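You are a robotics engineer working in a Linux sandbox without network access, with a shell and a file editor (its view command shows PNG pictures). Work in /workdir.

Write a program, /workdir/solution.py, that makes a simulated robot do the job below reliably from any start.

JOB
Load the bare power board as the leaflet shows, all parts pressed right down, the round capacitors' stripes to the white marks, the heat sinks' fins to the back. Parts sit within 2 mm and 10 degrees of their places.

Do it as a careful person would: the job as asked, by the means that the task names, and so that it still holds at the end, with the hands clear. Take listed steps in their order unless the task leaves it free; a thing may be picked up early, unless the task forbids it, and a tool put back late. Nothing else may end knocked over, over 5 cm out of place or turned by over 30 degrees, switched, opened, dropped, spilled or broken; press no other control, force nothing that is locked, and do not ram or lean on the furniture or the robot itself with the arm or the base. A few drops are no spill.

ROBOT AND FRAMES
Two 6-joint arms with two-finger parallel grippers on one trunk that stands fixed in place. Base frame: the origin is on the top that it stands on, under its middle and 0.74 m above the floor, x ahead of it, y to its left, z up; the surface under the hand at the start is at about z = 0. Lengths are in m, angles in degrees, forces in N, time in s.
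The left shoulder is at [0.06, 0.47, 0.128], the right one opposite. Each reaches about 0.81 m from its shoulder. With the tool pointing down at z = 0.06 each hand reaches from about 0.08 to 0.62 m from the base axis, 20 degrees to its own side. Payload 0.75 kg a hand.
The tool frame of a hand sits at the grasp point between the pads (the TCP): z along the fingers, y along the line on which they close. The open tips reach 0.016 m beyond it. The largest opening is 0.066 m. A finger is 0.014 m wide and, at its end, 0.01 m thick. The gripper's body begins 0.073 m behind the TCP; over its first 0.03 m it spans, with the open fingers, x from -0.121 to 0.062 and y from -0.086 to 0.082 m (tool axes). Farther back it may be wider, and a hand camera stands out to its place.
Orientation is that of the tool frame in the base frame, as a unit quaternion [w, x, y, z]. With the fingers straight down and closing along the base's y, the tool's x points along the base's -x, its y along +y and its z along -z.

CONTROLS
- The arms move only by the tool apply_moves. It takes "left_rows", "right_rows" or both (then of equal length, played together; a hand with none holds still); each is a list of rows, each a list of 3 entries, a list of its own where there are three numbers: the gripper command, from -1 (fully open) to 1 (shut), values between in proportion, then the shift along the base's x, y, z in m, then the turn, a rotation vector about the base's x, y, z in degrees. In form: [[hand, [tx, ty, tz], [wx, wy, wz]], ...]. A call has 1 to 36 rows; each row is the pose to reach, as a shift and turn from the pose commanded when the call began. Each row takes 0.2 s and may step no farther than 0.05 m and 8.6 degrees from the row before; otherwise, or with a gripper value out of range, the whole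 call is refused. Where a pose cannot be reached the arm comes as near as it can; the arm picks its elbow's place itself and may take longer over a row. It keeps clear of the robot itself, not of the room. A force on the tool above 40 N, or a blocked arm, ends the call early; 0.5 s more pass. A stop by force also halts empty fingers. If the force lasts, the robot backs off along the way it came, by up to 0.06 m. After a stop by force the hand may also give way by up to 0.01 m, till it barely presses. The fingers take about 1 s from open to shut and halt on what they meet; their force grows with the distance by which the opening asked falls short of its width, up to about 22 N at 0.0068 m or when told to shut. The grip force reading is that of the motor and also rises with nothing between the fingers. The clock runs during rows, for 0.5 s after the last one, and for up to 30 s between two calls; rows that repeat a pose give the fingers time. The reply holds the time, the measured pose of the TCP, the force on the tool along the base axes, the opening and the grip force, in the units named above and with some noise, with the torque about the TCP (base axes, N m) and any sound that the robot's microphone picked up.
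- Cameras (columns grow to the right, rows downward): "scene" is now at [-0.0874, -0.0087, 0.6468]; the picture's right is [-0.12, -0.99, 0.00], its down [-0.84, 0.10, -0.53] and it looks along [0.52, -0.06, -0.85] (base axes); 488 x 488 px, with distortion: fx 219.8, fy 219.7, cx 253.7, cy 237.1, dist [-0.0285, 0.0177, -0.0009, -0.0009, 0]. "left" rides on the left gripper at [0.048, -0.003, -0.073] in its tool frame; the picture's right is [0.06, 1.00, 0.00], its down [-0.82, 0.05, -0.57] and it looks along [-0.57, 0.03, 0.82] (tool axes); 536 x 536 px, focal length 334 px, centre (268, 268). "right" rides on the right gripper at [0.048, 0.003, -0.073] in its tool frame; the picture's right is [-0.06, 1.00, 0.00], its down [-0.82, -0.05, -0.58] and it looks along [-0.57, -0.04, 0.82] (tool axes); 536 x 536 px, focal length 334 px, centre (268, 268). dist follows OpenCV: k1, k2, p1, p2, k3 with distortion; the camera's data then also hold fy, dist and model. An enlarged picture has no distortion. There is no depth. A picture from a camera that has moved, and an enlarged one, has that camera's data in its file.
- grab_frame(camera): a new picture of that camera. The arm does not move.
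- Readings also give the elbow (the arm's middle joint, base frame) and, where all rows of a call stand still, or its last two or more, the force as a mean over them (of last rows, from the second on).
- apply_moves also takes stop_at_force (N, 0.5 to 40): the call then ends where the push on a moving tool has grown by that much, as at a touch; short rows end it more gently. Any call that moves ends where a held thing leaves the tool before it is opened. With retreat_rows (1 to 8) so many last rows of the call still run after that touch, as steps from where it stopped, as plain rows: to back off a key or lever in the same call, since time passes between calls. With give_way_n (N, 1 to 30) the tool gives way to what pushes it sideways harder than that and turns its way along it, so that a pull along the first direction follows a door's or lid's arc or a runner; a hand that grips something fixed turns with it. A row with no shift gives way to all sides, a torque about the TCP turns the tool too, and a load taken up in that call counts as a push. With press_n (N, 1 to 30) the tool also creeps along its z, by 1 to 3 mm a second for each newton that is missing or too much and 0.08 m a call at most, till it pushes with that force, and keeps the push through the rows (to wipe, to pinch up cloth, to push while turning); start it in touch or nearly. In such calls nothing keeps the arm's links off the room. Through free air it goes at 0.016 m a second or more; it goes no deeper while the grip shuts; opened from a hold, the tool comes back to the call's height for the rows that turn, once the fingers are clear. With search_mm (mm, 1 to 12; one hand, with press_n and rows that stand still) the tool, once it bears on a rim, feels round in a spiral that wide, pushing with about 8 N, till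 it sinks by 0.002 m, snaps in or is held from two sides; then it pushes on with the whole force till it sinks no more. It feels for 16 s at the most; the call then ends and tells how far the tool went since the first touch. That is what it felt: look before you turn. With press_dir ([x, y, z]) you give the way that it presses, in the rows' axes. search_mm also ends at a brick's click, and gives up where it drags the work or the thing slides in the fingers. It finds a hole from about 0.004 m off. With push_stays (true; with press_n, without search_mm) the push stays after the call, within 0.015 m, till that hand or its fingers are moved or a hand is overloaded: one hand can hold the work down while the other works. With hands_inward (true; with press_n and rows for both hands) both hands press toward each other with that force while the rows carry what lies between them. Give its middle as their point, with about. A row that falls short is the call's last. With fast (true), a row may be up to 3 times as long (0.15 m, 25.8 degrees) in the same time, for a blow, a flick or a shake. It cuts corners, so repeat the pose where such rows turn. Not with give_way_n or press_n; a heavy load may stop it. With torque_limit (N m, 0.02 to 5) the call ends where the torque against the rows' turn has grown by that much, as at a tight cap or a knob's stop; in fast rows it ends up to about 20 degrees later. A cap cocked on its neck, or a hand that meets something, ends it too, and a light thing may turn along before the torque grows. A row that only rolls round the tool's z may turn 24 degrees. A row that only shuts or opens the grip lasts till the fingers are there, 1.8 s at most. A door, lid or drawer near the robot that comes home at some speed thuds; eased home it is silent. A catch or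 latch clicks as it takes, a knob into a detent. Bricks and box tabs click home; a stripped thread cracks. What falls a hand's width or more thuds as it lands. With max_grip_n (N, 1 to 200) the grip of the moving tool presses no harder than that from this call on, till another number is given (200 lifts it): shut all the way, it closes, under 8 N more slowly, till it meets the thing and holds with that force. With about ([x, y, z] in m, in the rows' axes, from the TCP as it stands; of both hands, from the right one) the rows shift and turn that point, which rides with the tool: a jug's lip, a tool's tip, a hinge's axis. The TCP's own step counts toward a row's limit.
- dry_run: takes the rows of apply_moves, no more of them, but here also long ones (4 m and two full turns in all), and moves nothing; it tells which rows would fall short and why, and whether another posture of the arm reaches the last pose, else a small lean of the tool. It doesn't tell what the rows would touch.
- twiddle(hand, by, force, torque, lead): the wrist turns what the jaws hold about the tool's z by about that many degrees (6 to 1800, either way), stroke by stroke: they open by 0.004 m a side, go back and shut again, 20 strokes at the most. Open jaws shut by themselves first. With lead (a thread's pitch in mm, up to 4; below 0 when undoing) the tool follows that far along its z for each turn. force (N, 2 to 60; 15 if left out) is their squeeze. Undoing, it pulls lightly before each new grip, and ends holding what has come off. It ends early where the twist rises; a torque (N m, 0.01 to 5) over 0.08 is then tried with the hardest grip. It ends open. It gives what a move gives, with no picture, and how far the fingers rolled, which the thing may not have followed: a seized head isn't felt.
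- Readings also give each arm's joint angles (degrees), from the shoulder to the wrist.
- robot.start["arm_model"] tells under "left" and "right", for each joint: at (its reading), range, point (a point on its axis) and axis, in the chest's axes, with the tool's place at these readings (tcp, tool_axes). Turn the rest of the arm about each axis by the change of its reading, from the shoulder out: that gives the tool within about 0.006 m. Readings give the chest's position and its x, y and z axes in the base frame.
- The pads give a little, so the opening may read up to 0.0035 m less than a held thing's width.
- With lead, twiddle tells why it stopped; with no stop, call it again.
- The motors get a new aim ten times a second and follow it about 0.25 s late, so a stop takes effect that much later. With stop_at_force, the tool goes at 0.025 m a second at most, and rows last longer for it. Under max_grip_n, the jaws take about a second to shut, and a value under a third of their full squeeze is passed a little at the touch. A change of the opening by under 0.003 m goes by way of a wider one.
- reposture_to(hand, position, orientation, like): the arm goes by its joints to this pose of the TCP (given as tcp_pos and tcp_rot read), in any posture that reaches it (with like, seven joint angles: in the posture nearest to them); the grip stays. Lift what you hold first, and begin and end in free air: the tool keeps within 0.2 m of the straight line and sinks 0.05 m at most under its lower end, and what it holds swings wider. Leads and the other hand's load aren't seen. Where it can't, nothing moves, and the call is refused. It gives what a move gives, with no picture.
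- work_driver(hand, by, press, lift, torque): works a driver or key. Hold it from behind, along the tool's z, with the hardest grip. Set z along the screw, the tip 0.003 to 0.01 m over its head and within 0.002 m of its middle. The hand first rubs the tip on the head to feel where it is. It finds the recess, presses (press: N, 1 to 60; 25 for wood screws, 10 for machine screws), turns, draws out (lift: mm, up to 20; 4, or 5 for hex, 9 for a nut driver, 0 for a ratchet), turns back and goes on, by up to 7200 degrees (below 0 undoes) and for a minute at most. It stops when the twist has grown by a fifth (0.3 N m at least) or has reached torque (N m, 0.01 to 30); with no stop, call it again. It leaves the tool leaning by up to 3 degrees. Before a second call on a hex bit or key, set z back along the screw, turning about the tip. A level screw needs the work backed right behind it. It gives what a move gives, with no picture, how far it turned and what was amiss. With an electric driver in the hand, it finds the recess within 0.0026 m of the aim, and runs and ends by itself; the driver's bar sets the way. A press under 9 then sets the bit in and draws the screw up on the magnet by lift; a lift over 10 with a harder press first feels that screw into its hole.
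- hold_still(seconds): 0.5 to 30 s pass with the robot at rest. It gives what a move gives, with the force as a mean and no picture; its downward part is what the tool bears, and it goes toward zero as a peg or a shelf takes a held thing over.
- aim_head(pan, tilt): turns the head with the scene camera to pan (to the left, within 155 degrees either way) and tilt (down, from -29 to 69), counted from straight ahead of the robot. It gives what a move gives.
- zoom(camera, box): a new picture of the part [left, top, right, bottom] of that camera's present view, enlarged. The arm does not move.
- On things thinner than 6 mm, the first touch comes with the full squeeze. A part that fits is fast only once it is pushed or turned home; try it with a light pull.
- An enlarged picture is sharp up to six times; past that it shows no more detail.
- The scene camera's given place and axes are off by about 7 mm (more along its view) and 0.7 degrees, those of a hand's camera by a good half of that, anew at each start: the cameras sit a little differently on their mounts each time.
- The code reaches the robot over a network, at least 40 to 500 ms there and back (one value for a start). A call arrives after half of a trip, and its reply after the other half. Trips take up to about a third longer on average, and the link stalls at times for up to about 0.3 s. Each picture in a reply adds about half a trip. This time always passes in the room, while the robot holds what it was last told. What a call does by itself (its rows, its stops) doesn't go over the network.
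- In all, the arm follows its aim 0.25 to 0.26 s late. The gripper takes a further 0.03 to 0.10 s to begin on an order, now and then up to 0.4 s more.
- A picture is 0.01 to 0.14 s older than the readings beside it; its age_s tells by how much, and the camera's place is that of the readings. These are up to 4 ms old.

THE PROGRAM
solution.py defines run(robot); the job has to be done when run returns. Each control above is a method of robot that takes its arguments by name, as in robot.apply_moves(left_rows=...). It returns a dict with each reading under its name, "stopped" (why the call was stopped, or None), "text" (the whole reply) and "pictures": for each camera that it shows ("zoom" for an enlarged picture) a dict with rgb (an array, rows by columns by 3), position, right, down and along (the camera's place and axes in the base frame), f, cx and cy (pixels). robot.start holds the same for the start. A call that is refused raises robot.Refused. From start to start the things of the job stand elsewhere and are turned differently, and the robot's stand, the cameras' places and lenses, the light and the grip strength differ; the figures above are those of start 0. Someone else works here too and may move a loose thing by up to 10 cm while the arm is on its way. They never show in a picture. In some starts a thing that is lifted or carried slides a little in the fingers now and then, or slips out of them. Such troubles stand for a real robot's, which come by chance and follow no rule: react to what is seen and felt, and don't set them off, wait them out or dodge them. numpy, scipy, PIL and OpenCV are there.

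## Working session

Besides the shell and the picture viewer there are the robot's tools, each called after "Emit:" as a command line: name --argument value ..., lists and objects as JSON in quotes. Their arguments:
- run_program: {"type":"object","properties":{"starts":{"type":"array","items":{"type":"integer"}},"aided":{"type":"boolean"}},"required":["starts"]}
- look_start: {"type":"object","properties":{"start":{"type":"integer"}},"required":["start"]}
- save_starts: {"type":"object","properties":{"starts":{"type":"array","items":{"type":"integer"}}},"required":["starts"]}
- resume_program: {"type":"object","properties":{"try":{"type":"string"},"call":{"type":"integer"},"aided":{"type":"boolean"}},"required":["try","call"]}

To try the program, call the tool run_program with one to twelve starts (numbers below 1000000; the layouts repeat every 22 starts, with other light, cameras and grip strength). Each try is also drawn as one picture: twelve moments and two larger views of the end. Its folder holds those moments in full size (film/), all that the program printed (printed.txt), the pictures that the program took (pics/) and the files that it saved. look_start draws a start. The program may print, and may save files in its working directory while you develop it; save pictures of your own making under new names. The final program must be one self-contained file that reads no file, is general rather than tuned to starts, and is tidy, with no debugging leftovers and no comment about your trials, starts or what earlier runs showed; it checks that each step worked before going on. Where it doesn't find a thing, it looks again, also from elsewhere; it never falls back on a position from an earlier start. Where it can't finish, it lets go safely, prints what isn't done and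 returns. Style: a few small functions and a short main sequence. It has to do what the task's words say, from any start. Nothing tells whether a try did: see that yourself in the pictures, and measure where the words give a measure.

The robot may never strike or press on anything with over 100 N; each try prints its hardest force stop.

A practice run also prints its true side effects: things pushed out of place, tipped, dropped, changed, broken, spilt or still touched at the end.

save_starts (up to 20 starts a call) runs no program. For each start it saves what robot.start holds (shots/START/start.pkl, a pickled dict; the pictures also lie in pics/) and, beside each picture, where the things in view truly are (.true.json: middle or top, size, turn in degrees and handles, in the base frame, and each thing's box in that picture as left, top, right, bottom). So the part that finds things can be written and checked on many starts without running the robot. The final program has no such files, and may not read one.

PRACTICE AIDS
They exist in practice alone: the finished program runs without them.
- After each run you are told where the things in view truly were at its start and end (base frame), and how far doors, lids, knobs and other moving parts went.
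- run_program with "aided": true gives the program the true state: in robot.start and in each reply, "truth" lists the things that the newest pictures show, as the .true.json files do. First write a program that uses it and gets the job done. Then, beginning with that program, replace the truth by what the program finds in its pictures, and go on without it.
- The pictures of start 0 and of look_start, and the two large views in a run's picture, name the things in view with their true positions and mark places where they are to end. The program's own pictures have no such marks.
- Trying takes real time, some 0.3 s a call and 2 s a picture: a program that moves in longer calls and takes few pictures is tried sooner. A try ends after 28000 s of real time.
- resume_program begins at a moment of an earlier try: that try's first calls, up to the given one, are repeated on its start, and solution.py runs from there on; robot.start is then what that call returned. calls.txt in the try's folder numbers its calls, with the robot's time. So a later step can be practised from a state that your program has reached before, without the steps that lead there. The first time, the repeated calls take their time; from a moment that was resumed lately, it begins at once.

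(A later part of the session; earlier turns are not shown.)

```bash
cd /workdir; wc -l runs/033_start176/log.txt; cut -c1-220 runs/033_start176/log.txt | head -330
```

```text
796 runs/033_start176/log.txt
35 87 calibrated (0.2 0.1 0.2 0.1 0.1 0.3 0.1 0.1 0.2 0.1 0.1 0.1 0.1 0.2) (346.5 -85.3 37.0)(0.0 0.0 -89.9) (-0.4 0.3 -0.2 0.4 0.4 0.1 -0.2 0.3 0.3 -0.7 0.4 0.1 -0.1 -0.2 -0.0 -0.1 -0.0 0.3) (0.1 0.1 -0.1 0.2 0.4 -0.5 -
37 92 gains right (9.5 10.0 10.5)
39 96 gains left (10.4 10.0 10.0)
41 100 furniture (347.5 -82.3) 30
43 103 overview (194.0 -82.3 12.0) 345
44 103 spot reservoir capacitor 29 0.78 at (202.2 82.5 18.3) moved (0.0 -0.0 -0.0) (0.0 0.0 -0.0)
45 103 spot reservoir capacitor 37 0.75 at (202.9 84.8 16.9) moved (0.0 -0.0 -0.0) (-0.0 -0.0 -0.0)
46 103 spot fuse -7 0.07 at (140.1 -115.0 12.5) moved (0.0 0.0 0.0) (-0.0 0.0 0.0)
47 103 spot fuse 9 0.52 at (214.8 -55.3 10.3) moved (-0.0 0.0 0.0) (-0.0 -0.0 -0.0)
48 103 spot fuse 8 0.51 at (214.8 -31.2 10.1) moved (-0.0 0.0 -0.0) (-0.0 -0.0 -0.0)
50 170 overview (487.5 -82.3 12.0) 302
52 173 overview (221.5 -245.0 12.0) 258
53 173 spot mains capacitor 82 0.85 at (214.5 -299.2 16.7) moved (-0.0 -0.0 0.0) (0.0 0.0 -0.0)
54 173 spot relay 54 0.75 at (164.2 -342.0 10.6) moved (0.0 0.0 -0.0) (0.0 0.0 -0.0)
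55 173 spot output capacitor 57 0.80 at (348.8 -299.9 23.1) moved (-0.0 0.0 -0.0) (-0.0 -0.0 0.0)
56 173 spot heat sink 45 0.45 at (182.1 -406.3 27.9) moved (0.0 -0.0 -0.0) (-0.0 0.0 -0.0)
57 173 spot bridge rectifier -3 0.35 at (189.0 -182.7 17.8) moved (0.0 0.0 0.0) (0.0 0.0 -0.0)
59 211 overview (442.0 -313.3 12.0) 226
60 211 spot mains capacitor 86 0.83 at (499.6 -304.4 11.4) moved (-0.0 0.0 0.0) (0.0 0.0 -0.0)
61 211 spot standby transformer 60 0.63 at (525.8 -371.0 17.4) moved (-0.0 0.0 -0.0) (0.0 0.0 -0.0)
62 211 spot fuse 35 0.74 at (395.2 -307.4 7.9) moved (0.0 -0.0 -0.0) (-0.0 0.0 0.0)
64 235 overview (289.2 -379.8 12.0) 185
65 235 spot output capacitor 55 0.73 at (315.9 -557.6 10.5) moved (0.0 0.0 -0.0) (-0.0 -0.0 -0.0)
66 235 spot fuse 7 0.35 at (335.0 -226.4 12.2) moved (0.0 0.0 -0.0) (0.0 0.0 0.0)
67 235 spot bridge rectifier 13 0.62 at (420.4 -534.7 9.9) moved (-0.0 -0.0 -0.0) (0.0 -0.0 0.0)
68 235 spot heat sink 48 0.48 at (178.6 -434.9 8.1) moved (-0.0 0.0 0.0) (0.0 0.0 -0.0)
69 235 spot fuse -0 0.35 at (165.4 -497.1 14.1) moved (-0.0 0.0 -0.0) (0.0 0.0 -0.0)
70 235 spot bridge rectifier -0 0.37 at (247.0 -260.8 17.5) moved (0.0 0.0 -0.0) (-0.0 0.0 -0.0)
72 277 overview (339.2 221.0 12.0) 150
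73 277 spot main transformer 107 0.68 at (274.1 379.4 24.3) moved (-0.0 -0.0 -0.0) (0.0 -0.0 -0.0)
74 277 spot output capacitor 57 0.81 at (347.1 215.4 22.0) moved (-0.0 0.0 -0.0) (-0.0 -0.0 -0.0)
75 277 spot mains header 66 0.78 at (240.9 354.3 11.5) moved (-0.0 0.0 0.0) (-0.0 -0.0 -0.0)
76 277 spot heat sink 74 0.55 at (518.8 246.9 15.4) moved (0.0 0.0 0.0) (-0.0 0.0 0.0)
78 309 overview (149.2 -309.8 12.0) 101
79 309 spot ring choke 76 0.89 at (126.9 -309.5 10.3) moved (-0.0 -0.0 0.0) (0.0 0.0 -0.0)
80 309 spot output header 32 0.53 at (251.7 -166.6 19.5) moved (-0.0 0.0 0.0) (-0.0 0.0 -0.0)
82 333 overview (557.5 -309.8 12.0) 94
84 336 overview (172.5 250.2 12.0) 92
85 336 spot output header 11 0.45 at (155.2 262.5 16.5) moved (-0.0 -0.0 0.0) (0.0 0.0 0.0)
86 336 spot fuse 9 0.52 at (197.9 292.3 8.7) moved (-0.0 0.0 0.0) (0.0 0.0 0.0)
87 336 spot output header 7 0.48 at (193.3 306.0 11.3) moved (0.0 0.0 0.0) (0.0 0.0 0.0)
88 336 spot bridge rectifier 39 0.72 at (320.7 349.3 8.7) moved (-0.0 0.0 -0.0) (0.0 -0.0 0.0)
90 371 overview (424.9 400.3 12.0) 72
91 371 spot line choke 105 0.77 at (495.9 403.3 8.7) moved (-0.0 -0.0 -0.0) (0.0 -0.0 -0.0)
93 381 overview (487.5 -561.2 12.0) 49
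94 381 spot bridge rectifier -2 0.36 at (425.9 -507.8 11.2) moved (-0.0 -0.0 -0.0) (-0.0 0.0 -0.0)
96 392 overview (198.2 403.0 12.0) 29
98 395 overview (295.0 -589.8 12.0) 14
100 398 overview (137.5 -589.8 12.0) 2
101 398 spot bridge rectifier 0 0.48 at (151.6 -525.2 13.9) moved (0.0 0.0 -0.0) (-0.0 -0.0 0.0)
101 398 checkpoint ==== filled 0 loose 24 cpu 268 rss 221 wall 06:23
103 411 first fuse 35 0.75 at (392.1 -305.8 17.3) moved (-0.5 0.6 -1.4) (-120.1 58.0 22.7)
105 416 examine fuse 58 0.69 at (391.7 -306.5 18.9) moved (-0.4 -0.7 1.6) (163.9 -68.5 -27.1)
105 416 pick fuse 5.19 right (-0.1 1.0 0.0) (0.0 -0.0 -1.0) (0.0 -1.0 0.0) (-0.0 4.3 0.0)
107 423 again fuse 29 0.67 at (392.1 -306.5 19.0) moved (0.4 -0.1 0.1) (0.0 0.2 -1.1)
111 429 reached (-0.7 -0.1 -0.8) (1.7 0.4 3.6)
112 430 touched (393.5 -307.2 31.5) (0.6 1.0 7.0)
113 431 pinch fuse 5.10 6.30 (1.4 1.0 -1.4)(-0.1 -0.0 -0.1)
115 433 inspect fuse 24 0.68 at (1.5 0.2 13.0) moved (0.1 0.2 0.2) (-0.0 1.8 0.4)
117 439 print 148.07 0.97 (-0.0 -0.3 -0.1)(-0.0 -0.0 0.1)
118 439 inspect fuse 30 0.78 at (1.7 0.3 13.4) moved (0.2 0.1 0.4) (-0.0 0.1 -0.3)
120 444 above (-0.5 -0.3 8.1)(0.1 0.2 0.0) off 0.6 8.1 F (0.1 2.6 3.1) w 5.1
121 445 down (-1.5 -0.9 5.3)(0.1 0.2 0.1) off 1.8 5.4 F (0.7 2.1 4.4) w 5.1
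122 446 pushed (-1.2 -0.8 4.7)(0.1 0.3 0.1) off 1.4 4.8 F (-0.6 -0.6 2.7) w 5.1
123 448 pushed (-0.9 -1.0 3.7)(0.1 0.2 0.1) off 1.4 3.8 F (3.1 4.2 5.9) w 5.1
124 449 pushed (-0.7 -1.2 3.2)(-0.0 0.2 0.1) off 1.4 3.3 F (2.0 3.4 7.1) w 5.1
125 450 pushed (0.5 -1.1 2.1)(0.1 -0.3 0.1) off 1.2 2.2 F (-0.3 2.4 3.4) w 5.1
126 452 pushed (0.1 -0.9 1.6)(0.1 -0.2 0.1) off 1.0 1.7 F (-0.1 -1.5 10.4) w 5.1
127 453 heard heard: snap 1
127 453 pushed (1.6 -1.6 1.2)(0.1 -0.6 0.2) off 2.3 1.3 F (5.7 16.2 7.3) w 5.1
130 456 seated fuse 20 0.47 at (276.8 -28.5 41.8) moved (-0.3 -0.1 -1.2) (-0.1 0.0 0.0)
132 459 first fuse 39 0.81 at (277.2 -29.8 42.2) moved (0.1 -1.4 -0.8) (0.7 -0.6 179.8)
134 464 examine fuse 62 0.71 at (277.0 -30.7 43.3) moved (-0.2 -0.9 1.2) (-162.4 1.9 -71.3)
134 464 off seat 2.30 1.00
136 471 print 186.62 0.91 (1.8 -0.3 0.2)(0.0 0.0 0.1)
139 475 top press right (0.0 0.6 0.4) (2.3 5.3 5.8) (-0.0 0.0)
140 476 top press right (-0.1 0.7 -0.1) (4.0 7.3 11.7) (-0.0 0.0)
141 478 top press right (-0.1 0.7 -0.0) (3.3 6.9 11.9) (-0.0 0.0)
144 481 seated fuse 33 0.73 at (276.7 -30.4 43.2) moved (0.0 0.0 0.1) (-0.0 -0.1 0.0)
144 481 checkpoint ==== filled 1 loose 23 cpu 285 rss 229 wall 06:26
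146 484 overview (347.5 -82.3 43.6) 627
148 487 overview (301.6 -143.5 42.1) 575
150 491 overview (397.8 29.3 35.1) 541
152 493 overview (228.1 45.3 16.4) 514
154 498 overview (201.7 -47.3 12.0) 482
156 500 overview (260.0 -280.6 15.1) 458
158 504 overview (88.5 -204.8 12.0) 418
160 506 overview (283.3 191.9 12.0) 406
161 506 spot fuse cover -8 0.53 at (535.3 247.2 1.6) moved (0.0 0.0 0.0) (0.0 0.0 -0.0)
163 513 overview (582.0 -348.3 12.0) 367
165 516 overview (50.0 92.7 12.0) 338
167 520 overview (550.0 232.7 12.0) 329
169 524 overview (207.5 -432.3 12.0) 303
171 527 overview (482.1 -432.3 12.0) 254
173 532 overview (50.0 -327.3 12.0) 234
175 535 overview (102.5 236.2 12.0) 230
177 539 overview (363.1 326.0 12.0) 213
179 544 overview (662.5 -292.3 12.0) 189
181 546 overview (285.3 372.7 12.0) 187
183 549 overview (149.2 326.0 12.0) 162
185 553 overview (449.3 -559.6 12.0) 154
187 556 overview (121.0 -568.2 12.0) 126
189 561 overview (631.4 368.8 12.0) 95
191 564 overview (415.4 459.2 12.0) 77
193 567 overview (213.3 -619.0 12.0) 56
195 570 overview (513.7 438.3 12.0) 48
196 570 spot fuse cover 41 0.56 at (535.8 249.7 17.9) moved (0.0 0.0 0.0) (-0.0 -0.0 0.0)
198 575 first fuse cover 35 0.56 at (535.2 246.8 18.7) moved (0.6 -4.4 -2.4) (-59.6 -24.8 -20.7)
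200 582 examine fuse cover 9 0.41 at (540.6 248.6 15.0) moved (5.4 1.9 -3.7) (137.4 48.7 29.6)
202 588 overview (513.7 438.3 12.0) 48
204 592 overview (178.3 483.5 12.0) 38
206 596 overview (617.5 -624.8 12.0) 25
208 599 overview (32.5 372.7 12.0) 9
210 603 overview (32.5 -572.3 12.0) 8
212 607 overview (557.5 -642.3 12.0) 7
214 611 overview (575.0 495.2 12.0) 6
216 614 overview (312.5 -712.3 12.0) 2
218 618 overview (242.5 547.7 12.0) 1
220 622 overview (347.5 -82.3 43.6) 627
238 635 overview (307.1 -214.2 34.8) 546
245 642 overview (430.0 82.7 19.9) 515
247 645 overview (163.0 56.1 12.0) 470
251 649 overview (265.1 -321.1 12.0) 437
253 652 overview (79.2 -105.6 12.0) 397
255 656 overview (544.4 -322.9 12.0) 384
257 659 overview (366.0 228.6 12.0) 350
259 662 overview (190.0 187.7 12.0) 316
262 667 overview (67.5 -242.3 12.0) 296
264 670 overview (212.9 -432.3 12.0) 290
267 674 overview (505.0 -457.3 12.0) 248
270 678 overview (50.0 -327.3 12.0) 219
272 681 overview (229.4 333.3 12.0) 215
284 690 overview (47.5 257.7 12.0) 168
286 694 overview (235.5 -565.3 12.0) 160
289 698 overview (525.7 401.3 12.0) 119
295 704 overview (662.5 285.2 12.0) 88
297 707 overview (365.0 -572.3 12.0) 84
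299 711 overview (79.2 366.9 12.0) 70
303 715 overview (271.7 477.7 12.0) 62
319 727 overview (32.5 -589.8 12.0) 33
323 733 overview (642.5 -607.3 12.0) 23
325 735 overview (545.8 -700.6 12.0) 10
327 739 overview (172.5 -712.3 12.0) 7
329 742 overview (85.0 547.7 12.0) 6
335 748 overview (610.0 547.7 12.0) 2
no fuse cover was found; trying again
338 748 checkpoint ==== filled 1 loose 23 cpu 318 rss 229 wall 06:35
340 754 overview (514.6 243.2 12.0) 627
341 754 spot fuse cover 42 0.55 at (537.8 249.4 11.6) moved (0.0 0.0 0.0) (0.0 -0.0 -0.0)
343 758 first fuse cover 59 0.69 at (535.6 250.5 23.4) moved (0.5 -3.4 2.2) (41.5 12.7 6.8)
345 764 examine fuse cover -24 0.38 at (538.2 247.7 12.4) moved (2.6 -2.8 -11.0) (-164.6 -48.6 -26.7)
347 769 overview (514.6 243.2 12.0) 627
349 772 overview (543.5 169.7 12.0) 582
351 775 overview (458.0 345.1 12.0) 572
353 778 overview (369.4 177.3 12.0) 533
355 781 overview (359.2 232.7 12.0) 510
357 784 overview (423.0 50.3 23.7) 505
359 787 overview (285.3 329.9 12.0) 466
361 790 overview (410.5 510.4 12.0) 442
363 795 overview (425.3 -82.3 36.7) 421
365 799 overview (183.6 210.6 12.0) 384
367 802 overview (247.5 442.7 12.0) 337
369 806 overview (213.3 57.7 15.1) 327
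371 811 overview (662.5 547.7 12.0) 307
373 815 overview (137.5 364.0 12.0) 306
375 818 overview (347.5 -209.8 41.1) 299
377 822 overview (120.0 -69.2 12.0) 253
379 825 overview (85.0 539.0 12.0) 243
381 828 overview (32.5 320.2 12.0) 239
383 832 overview (261.6 -285.9 15.4) 237
385 835 overview (592.5 -344.8 12.0) 186
387 840 overview (60.5 -211.8 12.0) 157
389 844 overview (526.4 -463.4 12.0) 141
391 847 overview (225.0 -459.5 12.0) 120
393 850 overview (32.5 -344.8 12.0) 74
395 854 overview (482.8 -605.0 12.0) 72
397 858 overview (149.9 -597.0 12.0) 46
399 862 overview (653.7 -686.0 12.0) 16
401 865 overview (435.0 -700.6 12.0) 12
403 868 overview (32.5 -537.3 12.0) 7
405 872 overview (382.5 -712.3 12.0) 1
407 876 overview (514.6 243.2 12.0) 627
409 876 spot fuse cover 10 0.36 at (536.5 245.7 8.7) moved (-0.0 -0.0 -0.0) (-0.0 0.0 -0.0)
410 876 spot fuse cover 5 0.43 at (516.7 254.4 13.5) moved (-0.0 -0.0 0.0) (0.0 -0.0 0.0)
412 884 overview (601.2 353.0 12.0) 587
420 891 overview (426.7 160.9 12.0) 563
426 896 overview (375.8 379.4 12.0) 523
432 901 overview (291.0 281.2 12.0) 497
438 906 overview (470.0 504.0 12.0) 471
448 915 overview (376.7 9.1 42.8) 446
464 928 overview (510.8 -82.3 12.0) 406
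469 932 overview (220.2 162.7 12.0) 395
474 938 overview (226.7 486.5 12.0) 371
485 946 overview (300.8 536.0 12.0) 355
490 951 overview (146.2 381.5 12.0) 352
494 955 overview (297.5 -107.3 49.0) 331
500 961 overview (106.4 81.0 12.0) 300
503 964 overview (48.1 275.5 12.0) 284
506 968 overview (475.0 -289.8 12.0) 274
510 973 overview (270.0 -209.8 27.9) 230
515 978 overview (636.2 -301.0 12.0) 194
517 982 overview (50.0 547.7 12.0) 184
522 988 overview (32.5 -117.3 12.0) 182
524 991 overview (166.7 -305.9 12.0) 179
532 998 overview (412.1 -416.1 12.0) 155
536 1002 overview (225.0 -441.0 12.0) 122
540 1007 overview (572.1 -575.2 12.0) 83
543 1012 overview (32.5 -362.3 12.0) 55
545 1015 overview (242.5 -588.6 12.0) 52
548 1019 overview (518.6 -692.9 12.0) 23
550 1023 overview (47.5 -582.3 12.0) 14
552 1026 overview (277.5 -712.3 12.0) 8
554 1029 overview (46.5 -684.3 12.0) 5
no fuse cover was found; trying again
554 1029 checkpoint ==== filled 1 loose 23 cpu 351 rss 229 wall 06:44
556 1034 overview (520.1 272.6 12.0) 627
557 1034 spot fuse cover -1 0.33 at (535.6 239.4 11.9) moved (-0.0 -0.0 -0.0) (0.0 0.0 -0.0)
559 1038 overview (405.8 201.0 12.0) 579
561 1042 overview (618.0 369.5 12.0) 541
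563 1045 overview (382.5 407.7 12.0) 523
565 1047 overview (500.0 507.7 12.0) 495
566 1047 spot fuse cover 44 0.69 at (533.1 264.7 21.7) moved (0.0 0.0 -0.0) (0.0 0.0 -0.0)
568 1053 first fuse cover 53 0.65 at (537.7 249.0 13.5) moved (1.3 -3.1 1.8) (-85.9 -29.5 -5.1)
570 1059 examine fuse cover 73 0.60 at (536.4 251.5 18.2) moved (-1.2 2.4 4.7) (-2.2 -0.7 -0.1)
570 1059 pick fuse cover 11.42 left (-1.0 -0.1 -0.1) (-0.0 -1.0 0.0) (1.0 -0.0 -0.3) (-8.8 0.0 -3.6)
572 1070 again fuse cover -42 0.22 at (535.9 250.9 17.7) moved (-0.6 -0.6 -0.5) (0.2 0.2 -0.0)
the fuse cover has moved or is hidden; trying again
572 1070 checkpoint ==== filled 1 loose 24 cpu 361 rss 229 wall 06:45
575 1077 first fuse cover -16 0.46 at (534.6 247.2 16.3) moved (-1.9 -4.3 -1.9) (-61.5 62.1 146.9)
577 1082 overview (520.1 272.6 12.0) 627
578 1082 spot fuse cover 2 0.35 at (534.0 241.8 13.5) moved (-0.0 0.0 -0.0) (0.0 0.0 0.0)
580 1086 overview (450.7 206.5 12.0) 596
582 1089 overview (570.2 393.4 12.0) 571
584 1092 overview (476.7 421.2 12.0) 550
586 1095 overview (356.8 337.7 12.0) 530
588 1097 overview (417.5 425.2 12.0) 501
590 1101 overview (399.0 86.5 22.9) 495
592 1104 overview (283.9 216.8 12.0) 461
594 1108 overview (598.3 515.6 12.0) 439
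596 1111 overview (491.0 -110.3 12.0) 427
598 1115 overview (176.0 127.7 12.0) 407
600 1118 overview (199.9 406.2 12.0) 365
602 1121 overview (291.5 505.7 12.0) 342
604 1124 overview (190.0 407.7 12.0) 332
606 1127 overview (347.5 547.7 12.0) 331
608 1131 overview (79.2 318.3 12.0) 330
610 1134 overview (322.2 -167.9 42.8) 309
612 1136 overview (137.5 372.7 12.0) 257
614 1139 overview (147.5 -119.8 12.0) 256
616 1143 overview (67.5 547.7 12.0) 225
618 1147 overview (621.1 -359.1 12.0) 223
620 1150 overview (328.8 -360.0 12.0) 204
622 1152 overview (32.5 547.7 12.0) 135
624 1155 overview (382.5 -327.3 12.0) 134
626 1158 overview (90.8 -250.3 12.0) 125
628 1161 overview (46.5 -369.3 12.0) 96
630 1166 overview (575.8 -629.0 12.0) 84
632 1170 overview (224.2 -629.0 12.0) 56
634 1172 overview (400.0 -671.5 12.0) 22
636 1176 overview (67.5 -572.3 12.0) 13
638 1180 overview (662.5 -694.8 12.0) 2
640 1184 overview (520.1 272.6 12.0) 627
642 1184 spot fuse cover 6 0.37 at (534.6 240.0 13.6) moved (-0.0 0.0 -0.0) (0.0 0.0 -0.0)
643 1184 spot fuse cover -12 0.37 at (516.3 252.4 13.7) moved (-0.0 -0.0 0.0) (0.0 0.0 0.0)
645 1191 overview (391.7 258.5 12.0) 569
651 1197 overview (662.5 250.2 12.0) 530
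653 1200 overview (511.3 456.7 12.0) 526
665 1208 overview (377.2 411.2 12.0) 500
673 1214 overview (417.5 477.7 12.0) 467
675 1214 spot fuse cover 8 0.44 at (533.3 257.9 18.3) moved (0.0 0.0 0.0) (0.0 0.0 -0.0)
678 1221 first fuse cover 61 0.71 at (537.7 246.3 6.8) moved (0.1 -3.7 -2.7) (-30.2 96.3 -0.0)
680 1228 examine fuse cover 116 0.72 at (537.7 246.1 6.9) moved (0.1 -0.2 0.2) (2.0 0.1 -0.0)
680 1228 pick fuse cover 8.01 left (0.0 -0.0 1.0) (1.0 -0.0 0.0) (-0.0 -0.0 -1.0) (-0.0 -4.0 8.5)
682 1239 again fuse cover 46 0.60 at (537.4 245.6 6.8) moved (-0.3 -0.4 -0.1) (-0.2 0.4 0.2)
685 1244 reached (0.6 -0.2 0.6) (0.5 0.2 3.0)
686 1246 pinch fuse cover 38.40 39.00 (-1.6 -0.3 -1.9)(0.1 -0.3 -0.1)
688 1248 inspect fuse cover 98 0.89 at (2.9 -0.2 9.5) moved (0.6 -0.2 -0.6) (0.7 -0.9 0.3)
688 1248 pass 10.69 (0.0 1.0 0.0) (0.5 0.0 0.9) (-0.3 -0.0 5.9)
691 1260 inspect fuse cover 99 0.88 at (3.2 -0.3 9.4) moved (0.2 -0.1 -0.1) (-0.0 -0.5 0.2)
692 1260 again fuse cover 107 0.86 at (261.9 248.7 166.0) moved (0.2 -0.5 0.0) (0.1 0.3 -5.0)
698 1269 reached (-1.0 -0.6 0.0) (-2.4 -6.7 0.9)
699 1270 pinch fuse cover 14.50 15.00 (0.5 -1.1 0.1)(0.3 -0.1 0.2)
702 1274 inspect fuse cover 104 0.80 at (1.0 0.1 11.7) moved (0.5 0.1 0.9) (-0.4 1.8 -0.1)
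702 1274 pass 5.64 (1.0 -0.0 0.0) (-0.0 -0.0 -1.0) (-0.0 0.0 8.5)
703 1278 missed right (4.4 -1.5 6.0) (68.0 50.6 40.3 0.5 24.5 10.3) (68.4 50.8 40.8 0.7 24.2 10.3)
706 1280 inspect fuse cover 98 0.79 at (0.9 0.1 12.5) moved (-0.1 0.0 0.8) (-0.4 0.0 -0.1)
707 1280 again fuse cover 80 0.81 at (343.8 234.7 172.3) moved (-0.1 -0.0 0.6) (0.0 -0.5 -0.4)
709 1285 reached (0.3 0.2 -0.3) (8.6 -0.7 -3.1)
710 1287 pinch fuse cover 38.60 39.00 (-0.4 0.1 0.3)(-0.1 -0.3 -0.0)
713 1291 inspect fuse cover 95 0.84 at (-1.1 -0.2 13.6) moved (-0.6 -0.2 1.3) (0.0 -2.0 0.4)
716 1304 print 361.62 0.94 (-0.4 0.1 -0.2)(0.1 0.0 0.0)
717 1304 inspect fuse cover 89 0.84 at (0.1 0.2 12.0) moved (1.2 0.4 -1.6) (-0.6 0.8 -0.3)
720 1310 above (0.3 -0.1 10.9)(-0.0 -0.0 -0.0) off 0.4 10.9 F (-0.1 0.5 -1.7) w 38.6
721 1311 down (0.0 -1.0 7.5)(-0.0 -0.0 -0.1) off 1.1 7.5 F (0.5 -1.3 3.1) w 38.6
722 1312 pushed (-1.1 -1.3 4.7)(-0.0 0.3 -0.1) off 1.8 4.7 F (1.1 -2.6 3.0) w 38.6
723 1314 heard heard: snap 2
723 1314 pushed (-0.7 -1.0 2.4)(0.1 0.0 -0.1) off 1.2 2.4 F (3.7 -6.5 2.9) w 38.6
726 1317 seated fuse cover 88 0.84 at (276.3 -29.8 44.8) moved (-0.4 0.2 1.4) (-0.6 0.8 0.0)
728 1319 print 204.45 0.94 (-0.1 -0.1 0.1)(0.0 0.0 -0.0)
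731 1324 top press left (0.5 0.2 0.1) (0.7 -1.6 6.8) (-0.0 0.0)
732 1325 top press left (0.5 0.3 0.1) (-2.3 4.5 6.9) (-0.0 0.0)
733 1326 top press left (0.4 0.4 -0.0) (3.3 -7.7 11.3) (-0.0 0.0)
736 1330 seated fuse cover 88 0.86 at (276.6 -29.9 45.4) moved (-0.0 -0.0 1.9) (-0.2 0.6 0.1)
736 1330 checkpoint ==== filled 2 loose 23 cpu 400 rss 230 wall 06:57
738 1334 first output header 37 0.59 at (250.3 -167.2 30.1) moved (-1.3 2.0 4.6) (5.3 42.5 -173.7)
740 1340 examine output header 55 0.53 at (250.5 -167.0 28.6) moved (0.2 0.2 -1.4) (-3.7 0.5 -0.4)
740 1340 pick output header 10.77 right (0.1 -0.1 1.0) (1.0 -0.0 0.0) (-0.0 -0.0 -1.0) (-0.0 4.0 13.0)
742 1346 again output header 10 0.47 at (245.6 -162.7 26.7) moved (-4.9 4.3 -2.0) (-0.1 -0.8 0.3)
the output header has moved or is hidden; trying again
742 1346 checkpoint ==== filled 2 loose 23 cpu 407 rss 230 wall 06:57
744 1349 first output header 47 0.66 at (243.8 -160.0 27.6) moved (-6.7 7.0 -1.1) (30.8 10.1 -176.0)
746 1354 examine output header -11 0.35 at (241.1 -161.1 33.1) moved (-2.7 -1.1 5.5) (-2.3 -1.6 -1.4)
748 1361 first output header 8 0.43 at (157.7 259.3 16.5) moved (2.8 -3.1 1.8) (30.7 80.4 149.0)
750 1365 first output header 6 0.40 at (193.6 308.2 13.9) moved (0.0 2.5 -2.2) (177.7 -2.9 -28.6)
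752 1370 overview (235.8 -154.8 24.3) 627
753 1370 spot output header 3 0.44 at (416.3 -121.0 49.0) moved (0.0 0.0 -0.0) (-0.0 0.0 0.0)
754 1370 spot output header 1 0.45 at (312.8 -138.6 43.7) moved (0.0 0.0 0.0) (-0.0 0.0 -0.0)
755 1370 spot output header -33 0.29 at (355.1 -310.2 13.5) moved (-0.0 -0.0 0.0) (-0.0 0.0 -0.0)
756 1370 spot output header -18 0.34 at (357.0 -185.5 44.1) moved (-0.0 -0.0 -0.0) (-0.0 -0.0 0.0)
757 1370 spot output header -18 0.32 at (312.1 -184.6 44.2) moved (0.0 0.0 -0.0) (-0.0 -0.0 0.0)
758 1370 spot output header -23 0.33 at (357.9 -145.8 43.5) moved (-0.0 -0.0 0.0) (-0.0 -0.0 0.0)
759 1370 spot output header 23 0.75 at (275.1 -182.3 43.2) moved (0.0 -0.0 0.0) (-0.0 -0.0 0.0)
760 1370 spot output header -34 0.37 at (412.1 -183.9 51.0) moved (-0.0 0.0 -0.0) (0.0 -0.0 0.0)
761 1370 spot output header -7 0.38 at (270.7 -129.2 40.1) moved (0.0 -0.0 -0.0) (-0.0 0.0 0.0)
762 1370 spot output header -16 0.22 at (214.6 -27.9 14.0) moved (0.0 -0.0 -0.0) (-0.0 0.0 0.0)
763 1370 spot output header -18 0.22 at (214.5 -52.3 13.6) moved (0.0 -0.0 -0.0) (0.0 0.0 0.0)
764 1370 spot output header -8 0.31 at (266.0 -267.3 18.6) moved (-0.0 -0.0 -0.0) (-0.0 0.0 0.0)
766 1397 first output header 20 0.51 at (274.6 -180.4 49.9) moved (1.1 0.3 2.3) (-161.3 3.0 -27.6)
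768 1401 overview (321.2 -67.0 46.7) 562
769 1401 spot output header -10 0.33 at (493.3 -303.0 7.4) moved (0.0 0.0 -0.0) (-0.0 -0.0 -0.0)
```

```bash
cd /workdir; cut -c1-220 runs/033_start176/log.txt | sed -n '331,796p' | grep -v ' overview \| spot ' | head -330
```

```text
778 1421 first output header -12 0.40 at (270.2 26.5 47.7) moved (3.9 0.6 -0.9) (-123.7 55.8 68.1)
780 1427 first output header 12 0.48 at (311.2 -44.6 51.4) moved (-1.2 -2.0 0.5) (-30.1 -13.5 -7.5)
792 1450 first output header 25 0.56 at (276.7 -84.9 37.5) moved (2.4 0.4 -7.1) (-0.6 14.8 0.2)
794 1455 examine output header 4 0.46 at (278.2 -85.0 35.6) moved (1.5 -0.1 -1.8) (51.4 6.0 -171.8)
803 1477 first output header 5 0.57 at (404.7 -39.2 45.7) moved (5.1 -5.4 -3.0) (3.9 -78.9 32.3)
811 1492 first output header 29 0.60 at (176.3 -427.7 9.7) moved (-4.7 13.0 -4.3) (30.0 -35.9 -164.6)
813 1499 examine output header 2 0.45 at (176.4 -427.9 9.1) moved (0.0 -0.1 -0.5) (-6.4 -30.7 176.8)
818 1510 first output header 29 0.55 at (170.4 -406.7 15.0) moved (-8.7 10.8 -3.5) (-69.5 56.3 -152.4)
820 1515 examine output header 10 0.42 at (171.6 -409.3 16.2) moved (1.3 -2.6 1.2) (-54.1 -19.8 -11.3)
828 1533 first output header 23 0.50 at (522.8 135.1 17.7) moved (4.9 13.8 1.0) (-93.8 4.5 148.7)
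836 1549 first output header 7 0.40 at (156.9 264.4 13.9) moved (1.6 0.5 0.6) (-16.6 35.2 -171.6)
841 1560 first output header 17 0.51 at (535.8 -376.1 7.9) moved (2.9 0.5 -1.7) (-101.2 67.3 129.4)
847 1571 first output header 72 0.73 at (426.0 -544.9 4.9) moved (0.4 -0.1 -0.1) (-60.2 169.1 0.0)
849 1577 examine output header 122 0.72 at (425.7 -544.5 5.9) moved (-0.3 0.5 1.0) (60.7 -169.4 0.5)
849 1577 pick output header 15.91 right (0.0 -1.0 -0.0) (1.0 -0.0 0.0) (0.0 1.0 -0.0) (-0.0 -3.5 -1.5)
851 1584 again output header 69 0.75 at (425.5 -544.7 5.9) moved (-0.2 -0.2 0.0) (-0.3 -0.0 0.0)
853 1588 reached (-0.5 0.3 0.2) (1.4 -1.1 3.2)
854 1590 pinch output header 27.20 28.00 (-0.4 -1.1 -0.4)(0.3 0.1 0.1)
856 1592 inspect output header 69 0.78 at (6.4 0.4 13.4) moved (-1.2 0.4 0.4) (-0.0 1.1 2.3)
856 1592 pass 10.71 (-0.0 -1.0 0.0) (-0.7 0.0 -0.7) (0.1 0.0 12.3)
859 1601 inspect output header 72 0.79 at (6.5 0.5 13.6) moved (0.1 0.1 0.2) (0.3 1.0 0.3)
860 1601 again output header 36 0.73 at (337.1 -161.2 131.3) moved (0.5 -0.0 0.0) (0.4 -0.4 -0.2)
865 1610 reached (-0.3 0.1 1.2) (4.4 -13.9 -0.1)
866 1611 pinch output header 8.90 10.00 (0.3 -1.6 0.1)(0.2 0.1 -0.1)
869 1615 inspect output header 37 0.77 at (3.5 -0.1 14.1) moved (-0.9 -0.1 -0.1) (-0.8 1.1 0.4)
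871 1620 print 76.35 0.99 (-0.2 -0.0 -0.1)(0.0 0.0 -0.0)
872 1620 inspect output header 39 0.79 at (3.7 -0.1 13.7) moved (0.3 0.0 -0.4) (-0.1 -0.3 -0.0)
875 1626 above (-0.4 -0.1 6.4)(-0.1 0.3 -0.0) off 0.4 6.5 F (3.9 -5.4 0.4) w 8.9
876 1627 down (0.7 0.1 4.7)(0.1 -0.2 -0.1) off 0.7 4.7 F (0.2 1.0 4.4) w 8.9
877 1628 pushed (0.7 0.3 4.5)(0.1 -0.3 -0.3) off 0.8 4.6 F (3.8 -7.8 4.7) w 8.9
878 1629 pushed (-0.8 -0.5 4.9)(-0.1 0.2 -0.8) off 1.1 5.0 F (-2.3 3.9 5.9) w 8.9
879 1640 reply stopped in row 2 (left hand): it sank and bears again, or is held from two sides; the commanded pose is now the measured one ['the left tool went since the first touch: [0.002, -0.0033, -0.0048]', 'stopped
881 1643 felt (3.0 1.6 1.8)(0.0 -0.6 -1.0) off 3.5 1.9 F (3.0 -4.3 0.5) w 8.9
882 1644 pushed (1.6 1.3 -0.0)(0.0 -0.0 -1.2) off 2.2 -0.0 F (1.1 -4.6 6.3) w 8.9
883 1644 inspect output header 37 0.76 at (4.1 -0.1 13.0) moved (0.3 -0.0 -0.7) (-0.1 0.6 -0.1)
883 1644 seen (-0.4 0.0 -0.2)(-0.1 0.6 -1.3) off 0.5 -0.1 F (1.1 -4.6 6.3) w 8.9
886 1648 seated output header 48 0.74 at (277.1 -184.6 43.4) moved (-0.1 0.0 0.1) (0.0 -0.6 -0.5)
888 1654 print 125.14 0.84 (0.3 0.2 0.3)(-0.0 0.0 -0.1)
891 1658 top press right (-0.0 -0.1 0.2) (0.4 0.7 7.7) (-0.0 0.0)
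892 1660 top press right (-0.0 -0.1 0.2) (1.2 1.6 9.3) (-0.0 0.0)
893 1661 top press right (-0.1 -0.2 0.2) (1.2 1.4 9.4) (-0.0 0.0)
896 1664 seated output header 69 0.76 at (277.3 -185.0 43.5) moved (-0.1 -0.2 -0.1) (0.6 0.4 -0.4)
896 1664 checkpoint ==== filled 3 loose 20 cpu 530 rss 230 wall 07:12
898 1668 first mains header 64 0.82 at (241.1 353.4 11.1) moved (0.1 -0.7 -1.1) (172.2 -48.8 -3.2)
900 1675 examine mains header 123 0.79 at (241.0 353.6 12.3) moved (-0.1 0.2 1.1) (-1.2 -1.8 0.6)
900 1675 room mains header (234.7 355.4 12.4)(76.6 59.1 56.6) [204, 184]
902 1686 again mains header 71 0.88 at (240.9 353.7 12.2) moved (-0.1 0.1 -0.0) (-0.2 -0.3 -0.1)
904 1690 reached (-0.3 -0.6 -0.3) (1.2 -0.3 3.8)
905 1692 pinch mains header 17.10 10.00 (0.1 1.6 -0.0)(-0.5 0.0 -0.0)
907 1694 inspect mains header 53 0.79 at (-0.7 2.5 13.2) moved (-0.8 0.0 1.0) (-0.4 -0.3 -0.5)
913 1708 first mains header 67 0.83 at (214.3 19.3 12.2) moved (-0.1 1.8 -0.2) (0.7 1.4 -0.9)
915 1715 examine mains header 131 0.82 at (214.2 19.3 12.1) moved (-0.1 -0.0 -0.0) (-0.7 -1.5 0.0)
915 1715 pick mains header 11.56 right (0.0 1.0 0.0) (-1.0 0.0 0.0) (-0.0 -1.0 -0.0) (0.0 3.5 -1.5)
918 1737 again mains header 74 0.86 at (214.0 19.2 12.1) moved (-0.3 -0.1 -0.0) (-0.0 -0.0 -0.0)
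923 1745 reached (1.0 0.7 1.8) (4.3 15.1 -1.5)
924 1746 pinch mains header 15.20 16.00 (-0.9 -0.8 -1.6)(0.1 -0.2 0.1)
926 1748 inspect mains header 72 0.89 at (5.9 0.3 11.8) moved (-1.2 0.3 -0.1) (0.0 -0.0 0.0)
926 1748 pass 8.14 (0.0 1.0 0.0) (0.3 0.0 -1.0) (1.7 -0.0 15.6)
930 1764 inspect mains header 68 0.86 at (5.8 0.3 12.2) moved (-0.1 0.0 0.3) (-0.2 -0.1 -0.1)
931 1764 again mains header 47 0.80 at (260.1 -159.8 132.7) moved (0.2 -0.1 0.2) (-0.0 0.3 0.1)
935 1772 reached (-0.0 -0.2 0.3) (-2.1 12.5 -1.2)
936 1773 pinch mains header 8.90 10.00 (0.1 -2.4 -0.4)(0.4 0.1 0.2)
939 1777 inspect mains header 50 0.83 at (3.7 -0.2 18.3) moved (-0.4 -0.2 0.3) (-0.2 0.5 0.2)
941 1782 print 277.39 0.84 (-0.4 -0.3 -0.0)(0.0 0.1 0.1)
942 1782 inspect mains header 41 0.74 at (3.9 -0.3 17.8) moved (0.2 -0.1 -0.5) (0.2 0.0 0.2)
947 1790 above (-0.5 0.4 6.4)(0.1 0.0 -0.1) off 0.7 6.4 F (-1.1 2.7 0.3) w 8.9
948 1791 down (0.9 0.6 1.6)(-0.1 -0.1 -0.1) off 1.1 1.7 F (1.3 -2.0 3.1) w 8.9
949 1792 pushed (0.8 0.4 0.8)(-0.0 -0.2 0.0) off 1.0 0.9 F (2.0 -4.5 2.9) w 8.9
950 1792 inspect mains header 47 0.79 at (4.0 -0.3 17.5) moved (0.1 -0.1 -0.3) (0.3 -0.1 -0.1)
950 1792 seen (-0.1 -0.4 0.8)(-0.5 -0.1 -0.1) off 0.4 0.8 F (2.0 -4.5 2.9) w 8.9
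953 1797 seated mains header 55 0.77 at (276.1 19.5 43.8) moved (-0.1 0.1 0.2) (-0.1 0.9 0.1)
955 1802 print 137.36 0.84 (0.2 0.3 -0.2)(0.0 -0.0 0.0)
958 1807 top press left (-0.5 0.1 -0.0) (2.0 -2.8 10.6) (-0.0 0.0)
959 1808 top press left (-0.6 0.3 -0.0) (-1.5 2.2 8.0) (-0.0 0.0)
960 1809 top press left (-0.6 0.3 -0.0) (-0.6 1.9 8.1) (-0.0 0.0)
963 1813 seated mains header 49 0.75 at (276.5 19.4 44.3) moved (0.0 0.2 0.9) (-0.7 0.0 0.2)
963 1813 checkpoint ==== filled 4 loose 19 cpu 569 rss 230 wall 07:17
965 1817 first bridge rectifier 36 0.71 at (319.3 347.9 8.0) moved (-0.2 -0.8 -4.0) (155.0 6.6 -45.9)
967 1823 examine bridge rectifier 61 0.68 at (320.3 347.8 7.8) moved (1.1 -0.0 -0.3) (-156.5 -6.0 37.7)
967 1823 room bridge rectifier (310.8 347.6 7.5)(71.1 66.9 74.6) [396, 320]
969 1828 again bridge rectifier 35 0.69 at (320.1 347.7 7.8) moved (-0.2 -0.1 0.0) (-0.1 0.0 -0.1)
973 1834 reached (-0.5 0.2 -1.3) (0.4 -0.2 14.2)
974 1836 pinch bridge rectifier 18.20 6.00 (0.7 0.1 1.5)(0.0 -0.0 -0.1)
976 1838 inspect bridge rectifier 15 0.73 at (0.2 1.4 13.6) moved (-0.6 -1.1 -1.3) (-0.1 -2.0 0.7)
982 1851 first bridge rectifier -3 0.35 at (198.9 1.4 10.2) moved (-14.3 -16.6 -1.2) (89.7 73.9 126.0)
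984 1856 first bridge rectifier 14 0.56 at (413.6 -536.5 7.2) moved (-6.9 -1.6 -2.4) (5.1 117.5 -70.5)
986 1861 examine bridge rectifier -8 0.43 at (408.3 -537.2 2.5) moved (-5.3 -0.6 -4.8) (0.2 74.0 -8.1)
1009 1907 first bridge rectifier 0 0.68 at (315.4 -38.8 36.8) moved (9.3 -5.7 -9.8) (-73.7 -22.7 137.6)
1011 1913 first bridge rectifier -30 0.10 at (179.5 -11.0 9.9) moved (14.5 -5.0 -4.8) (94.0 -38.7 4.2)
1032 1949 first bridge rectifier -15 0.34 at (311.3 161.9 24.9) moved (-13.0 -14.9 -3.9) (137.5 45.3 62.2)
1039 1963 first bridge rectifier -14 0.13 at (443.1 -26.6 27.3) moved (-12.6 13.6 6.1) (35.8 -0.3 9.4)
1048 1980 first bridge rectifier 6 0.46 at (264.5 364.1 12.6) moved (-0.0 1.5 -0.1) (128.4 -76.5 68.9)
1066 2014 first bridge rectifier 9 0.65 at (305.6 -226.1 23.1) moved (-11.7 2.4 -1.5) (-3.9 -156.5 -14.3)
1068 2019 examine bridge rectifier -39 0.36 at (315.3 -232.4 19.4) moved (9.7 -6.3 -3.7) (31.4 97.3 35.7)
1070 2024 first bridge rectifier -3 0.47 at (521.1 -370.3 9.9) moved (5.7 -4.8 -0.5) (-96.9 -82.2 70.8)
1072 2029 first bridge rectifier 5 0.61 at (276.0 -188.0 47.9) moved (-1.5 -2.9 -1.7) (63.7 13.1 -16.6)
1097 2074 first bridge rectifier 4 0.47 at (166.2 470.7 29.9) moved (-1.7 -1.8 0.6) (73.2 71.8 136.7)
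1108 2094 first bridge rectifier -16 0.34 at (81.0 312.2 8.1) moved (12.0 -11.6 -6.6) (69.8 -9.5 -129.9)
1110 2100 first bridge rectifier 10 0.50 at (165.7 460.2 30.6) moved (6.7 6.5 -0.3) (17.4 -159.8 68.8)
1116 2112 first bridge rectifier 10 0.57 at (488.1 395.1 14.2) moved (-0.6 1.3 0.7) (24.7 -109.9 135.1)
1118 2118 examine bridge rectifier 5 0.48 at (487.5 396.3 9.0) moved (-0.6 1.3 -5.2) (-22.8 -14.2 -2.9)
1166 2202 first bridge rectifier -11 0.46 at (508.1 512.2 18.1) moved (4.4 13.5 4.7) (46.6 -8.0 40.5)
no bridge rectifier was found; trying again
1170 2210 checkpoint ==== filled 4 loose 17 cpu 741 rss 230 wall 07:34
1191 2248 first bridge rectifier 0 0.39 at (452.9 93.0 14.1) moved (-0.9 8.1 -6.2) (-77.7 -46.5 -9.0)
1227 2308 first bridge rectifier 15 0.62 at (375.6 -229.9 26.9) moved (8.6 1.4 0.4) (-1.3 166.2 44.3)
1229 2314 examine bridge rectifier -10 0.37 at (375.9 -229.1 24.0) moved (0.3 0.8 -2.9) (0.2 -0.5 0.1)
1231 2320 first bridge rectifier 17 0.77 at (536.5 -379.3 8.1) moved (1.1 -4.2 -4.7) (6.1 144.2 105.8)
1233 2325 examine bridge rectifier -35 0.40 at (539.0 -381.2 3.4) moved (2.4 -1.9 -4.7) (-1.3 0.8 -1.0)
1244 2345 first bridge rectifier -4 0.36 at (461.2 119.5 35.8) moved (12.7 -5.3 8.9) (27.2 -97.3 -88.8)
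1269 2389 first bridge rectifier 20 0.65 at (174.2 -422.9 18.8) moved (7.3 -12.4 4.7) (57.9 -74.9 -141.1)
1271 2394 examine bridge rectifier -24 0.45 at (180.4 -427.9 16.7) moved (6.2 -5.0 -2.1) (80.1 -10.6 -142.8)
1273 2399 first bridge rectifier 14 0.58 at (177.2 -432.2 12.2) moved (-0.6 13.1 0.2) (6.1 139.5 -14.7)
1275 2405 examine bridge rectifier -32 0.43 at (173.3 -429.1 9.7) moved (-3.9 3.1 -2.6) (116.3 29.6 26.1)
1323 2488 first bridge rectifier 16 0.55 at (487.2 395.7 12.3) moved (-0.4 0.8 0.4) (100.4 -111.7 64.7)
1325 2494 examine bridge rectifier -2 0.47 at (488.2 397.3 11.3) moved (0.9 1.5 -1.0) (110.0 -90.4 -0.4)
1372 2574 first bridge rectifier 15 0.54 at (122.5 561.9 24.6) moved (-9.9 11.2 2.5) (-13.8 110.6 141.2)
1374 2579 examine bridge rectifier -7 0.40 at (127.7 561.2 31.8) moved (5.2 -0.7 7.2) (55.3 55.2 -35.8)
no bridge rectifier was found; trying again
1376 2584 checkpoint ==== filled 4 loose 17 cpu 909 rss 230 wall 07:50
1408 2641 first bridge rectifier 13 0.54 at (214.7 85.9 20.8) moved (0.0 0.4 0.0) (-37.3 -45.0 -170.2)
1415 2653 first bridge rectifier -27 0.15 at (438.7 207.5 32.5) moved (11.9 12.5 3.6) (2.9 -138.7 -106.6)
```

```bash
cd /workdir; for s in 179 182 184 186 187 188 189 192 197; do echo "== $s"; f=runs/033_start$s/log.txt; grep -c 'heard: snap' $f; grep 'heard' $f | grep -v snap; grep -v '^[0-9]' $f | cut -c1-150; tail -1 $f | cut -c1-150; done; ls runs/033_start176 runs/033_start176/ck
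```

```text
== 179
6
the output header has not stayed in its place; trying again
no free way for the left arm; trying again
all parts are seated
all parts are seated
== 182
7
225 571 heard heard: pop 0
the fuse has not stayed in its place; trying again
the fingers missed the fuse; trying again
the fingers missed the fuse; trying again
the fingers missed the fuse; trying again
the fingers missed the fuse; trying again
the fingers missed the fuse; trying again
the output header has moved or is hidden; trying again
the fingers did not get round the reservoir capacitor; trying again
all parts are seated
all parts are seated
== 184
8
202 574 heard heard: pop 0
1188 2599 heard heard: pop 4
the fuse has not stayed in its place; trying again
the mains header has slid in the fingers; trying again
the mains header cannot be passed on; trying again
the fingers did not get round the bridge rectifier; trying again
the fingers did not get round the mains capacitor; trying again
the fingers did not get round the mains capacitor; trying again
the fingers did not get round the mains capacitor; trying again
the fingers did not get round the mains capacitor; trying again
the fingers did not get round the mains capacitor; trying again
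the fingers did not get round the mains capacitor; trying again
the fingers did not get round the heat sink; trying again
no reservoir capacitor was found; trying again
the reservoir capacitor has moved or is hidden; trying again
all parts are seated
all parts are seated
== 186
7
1070 1998 heard heard: pop 4
the mains header lies badly in the fingers; trying again
all parts are seated
all parts are seated
== 187
6
the fuse is not seen between the fingers; trying again
the fingers missed the fuse; trying again
the mains header cannot be passed on; trying again
the fingers did not get round the bridge rectifier; trying again
the bridge rectifier is not seen from the other hand; trying again
the bridge rectifier is not seen from the other hand; trying again
the standby transformer has moved or is hidden; trying again
the fingers did not get round the standby transformer; trying again
the standby transformer is not seen from the other hand; trying again
the standby transformer lies badly in the fingers; trying again
the standby transformer is not seen from the other hand; trying again
the fingers did not get round the heat sink; trying again
the reservoir capacitor lies badly in the fingers; trying again
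all parts are seated
all parts are seated
== 188
6
a move was stopped (stopped in row 1 (left hand): the force on the tool passed its limit at 40 N (the readings are from after the stop); the commanded
the fuse cover lies badly in the fingers; trying again
the fuse cover lies badly in the fingers; trying again
the output capacitor has not stayed in its place; trying again
all parts are seated
all parts are seated
== 189
6
683 1552 heard heard: thud 2
the output capacitor has slid in the fingers; trying again
the fingers did not get round the output capacitor; trying again
the fingers did not get round the output capacitor; trying again
all parts are seated
all parts are seated
== 192
6
the reservoir capacitor has slid in the fingers; trying again
all parts are seated
all parts are seated
== 197
6
the mains header lies badly in the fingers; trying again
the mains header cannot be passed on; trying again
the heat sink is not seen between the fingers; trying again
the heat sink has slipped out of the fingers; trying again
all parts are seated
all parts are seated
runs/033_start176:
calls.txt
ck
dbg
film
film.png
log.txt
pics
printed.txt
solution.py

runs/033_start176/ck:
101.pkl
1170.pkl
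1376.pkl
144.pkl
338.pkl
554.pkl
572.pkl
736.pkl
742.pkl
896.pkl
963.pkl
```

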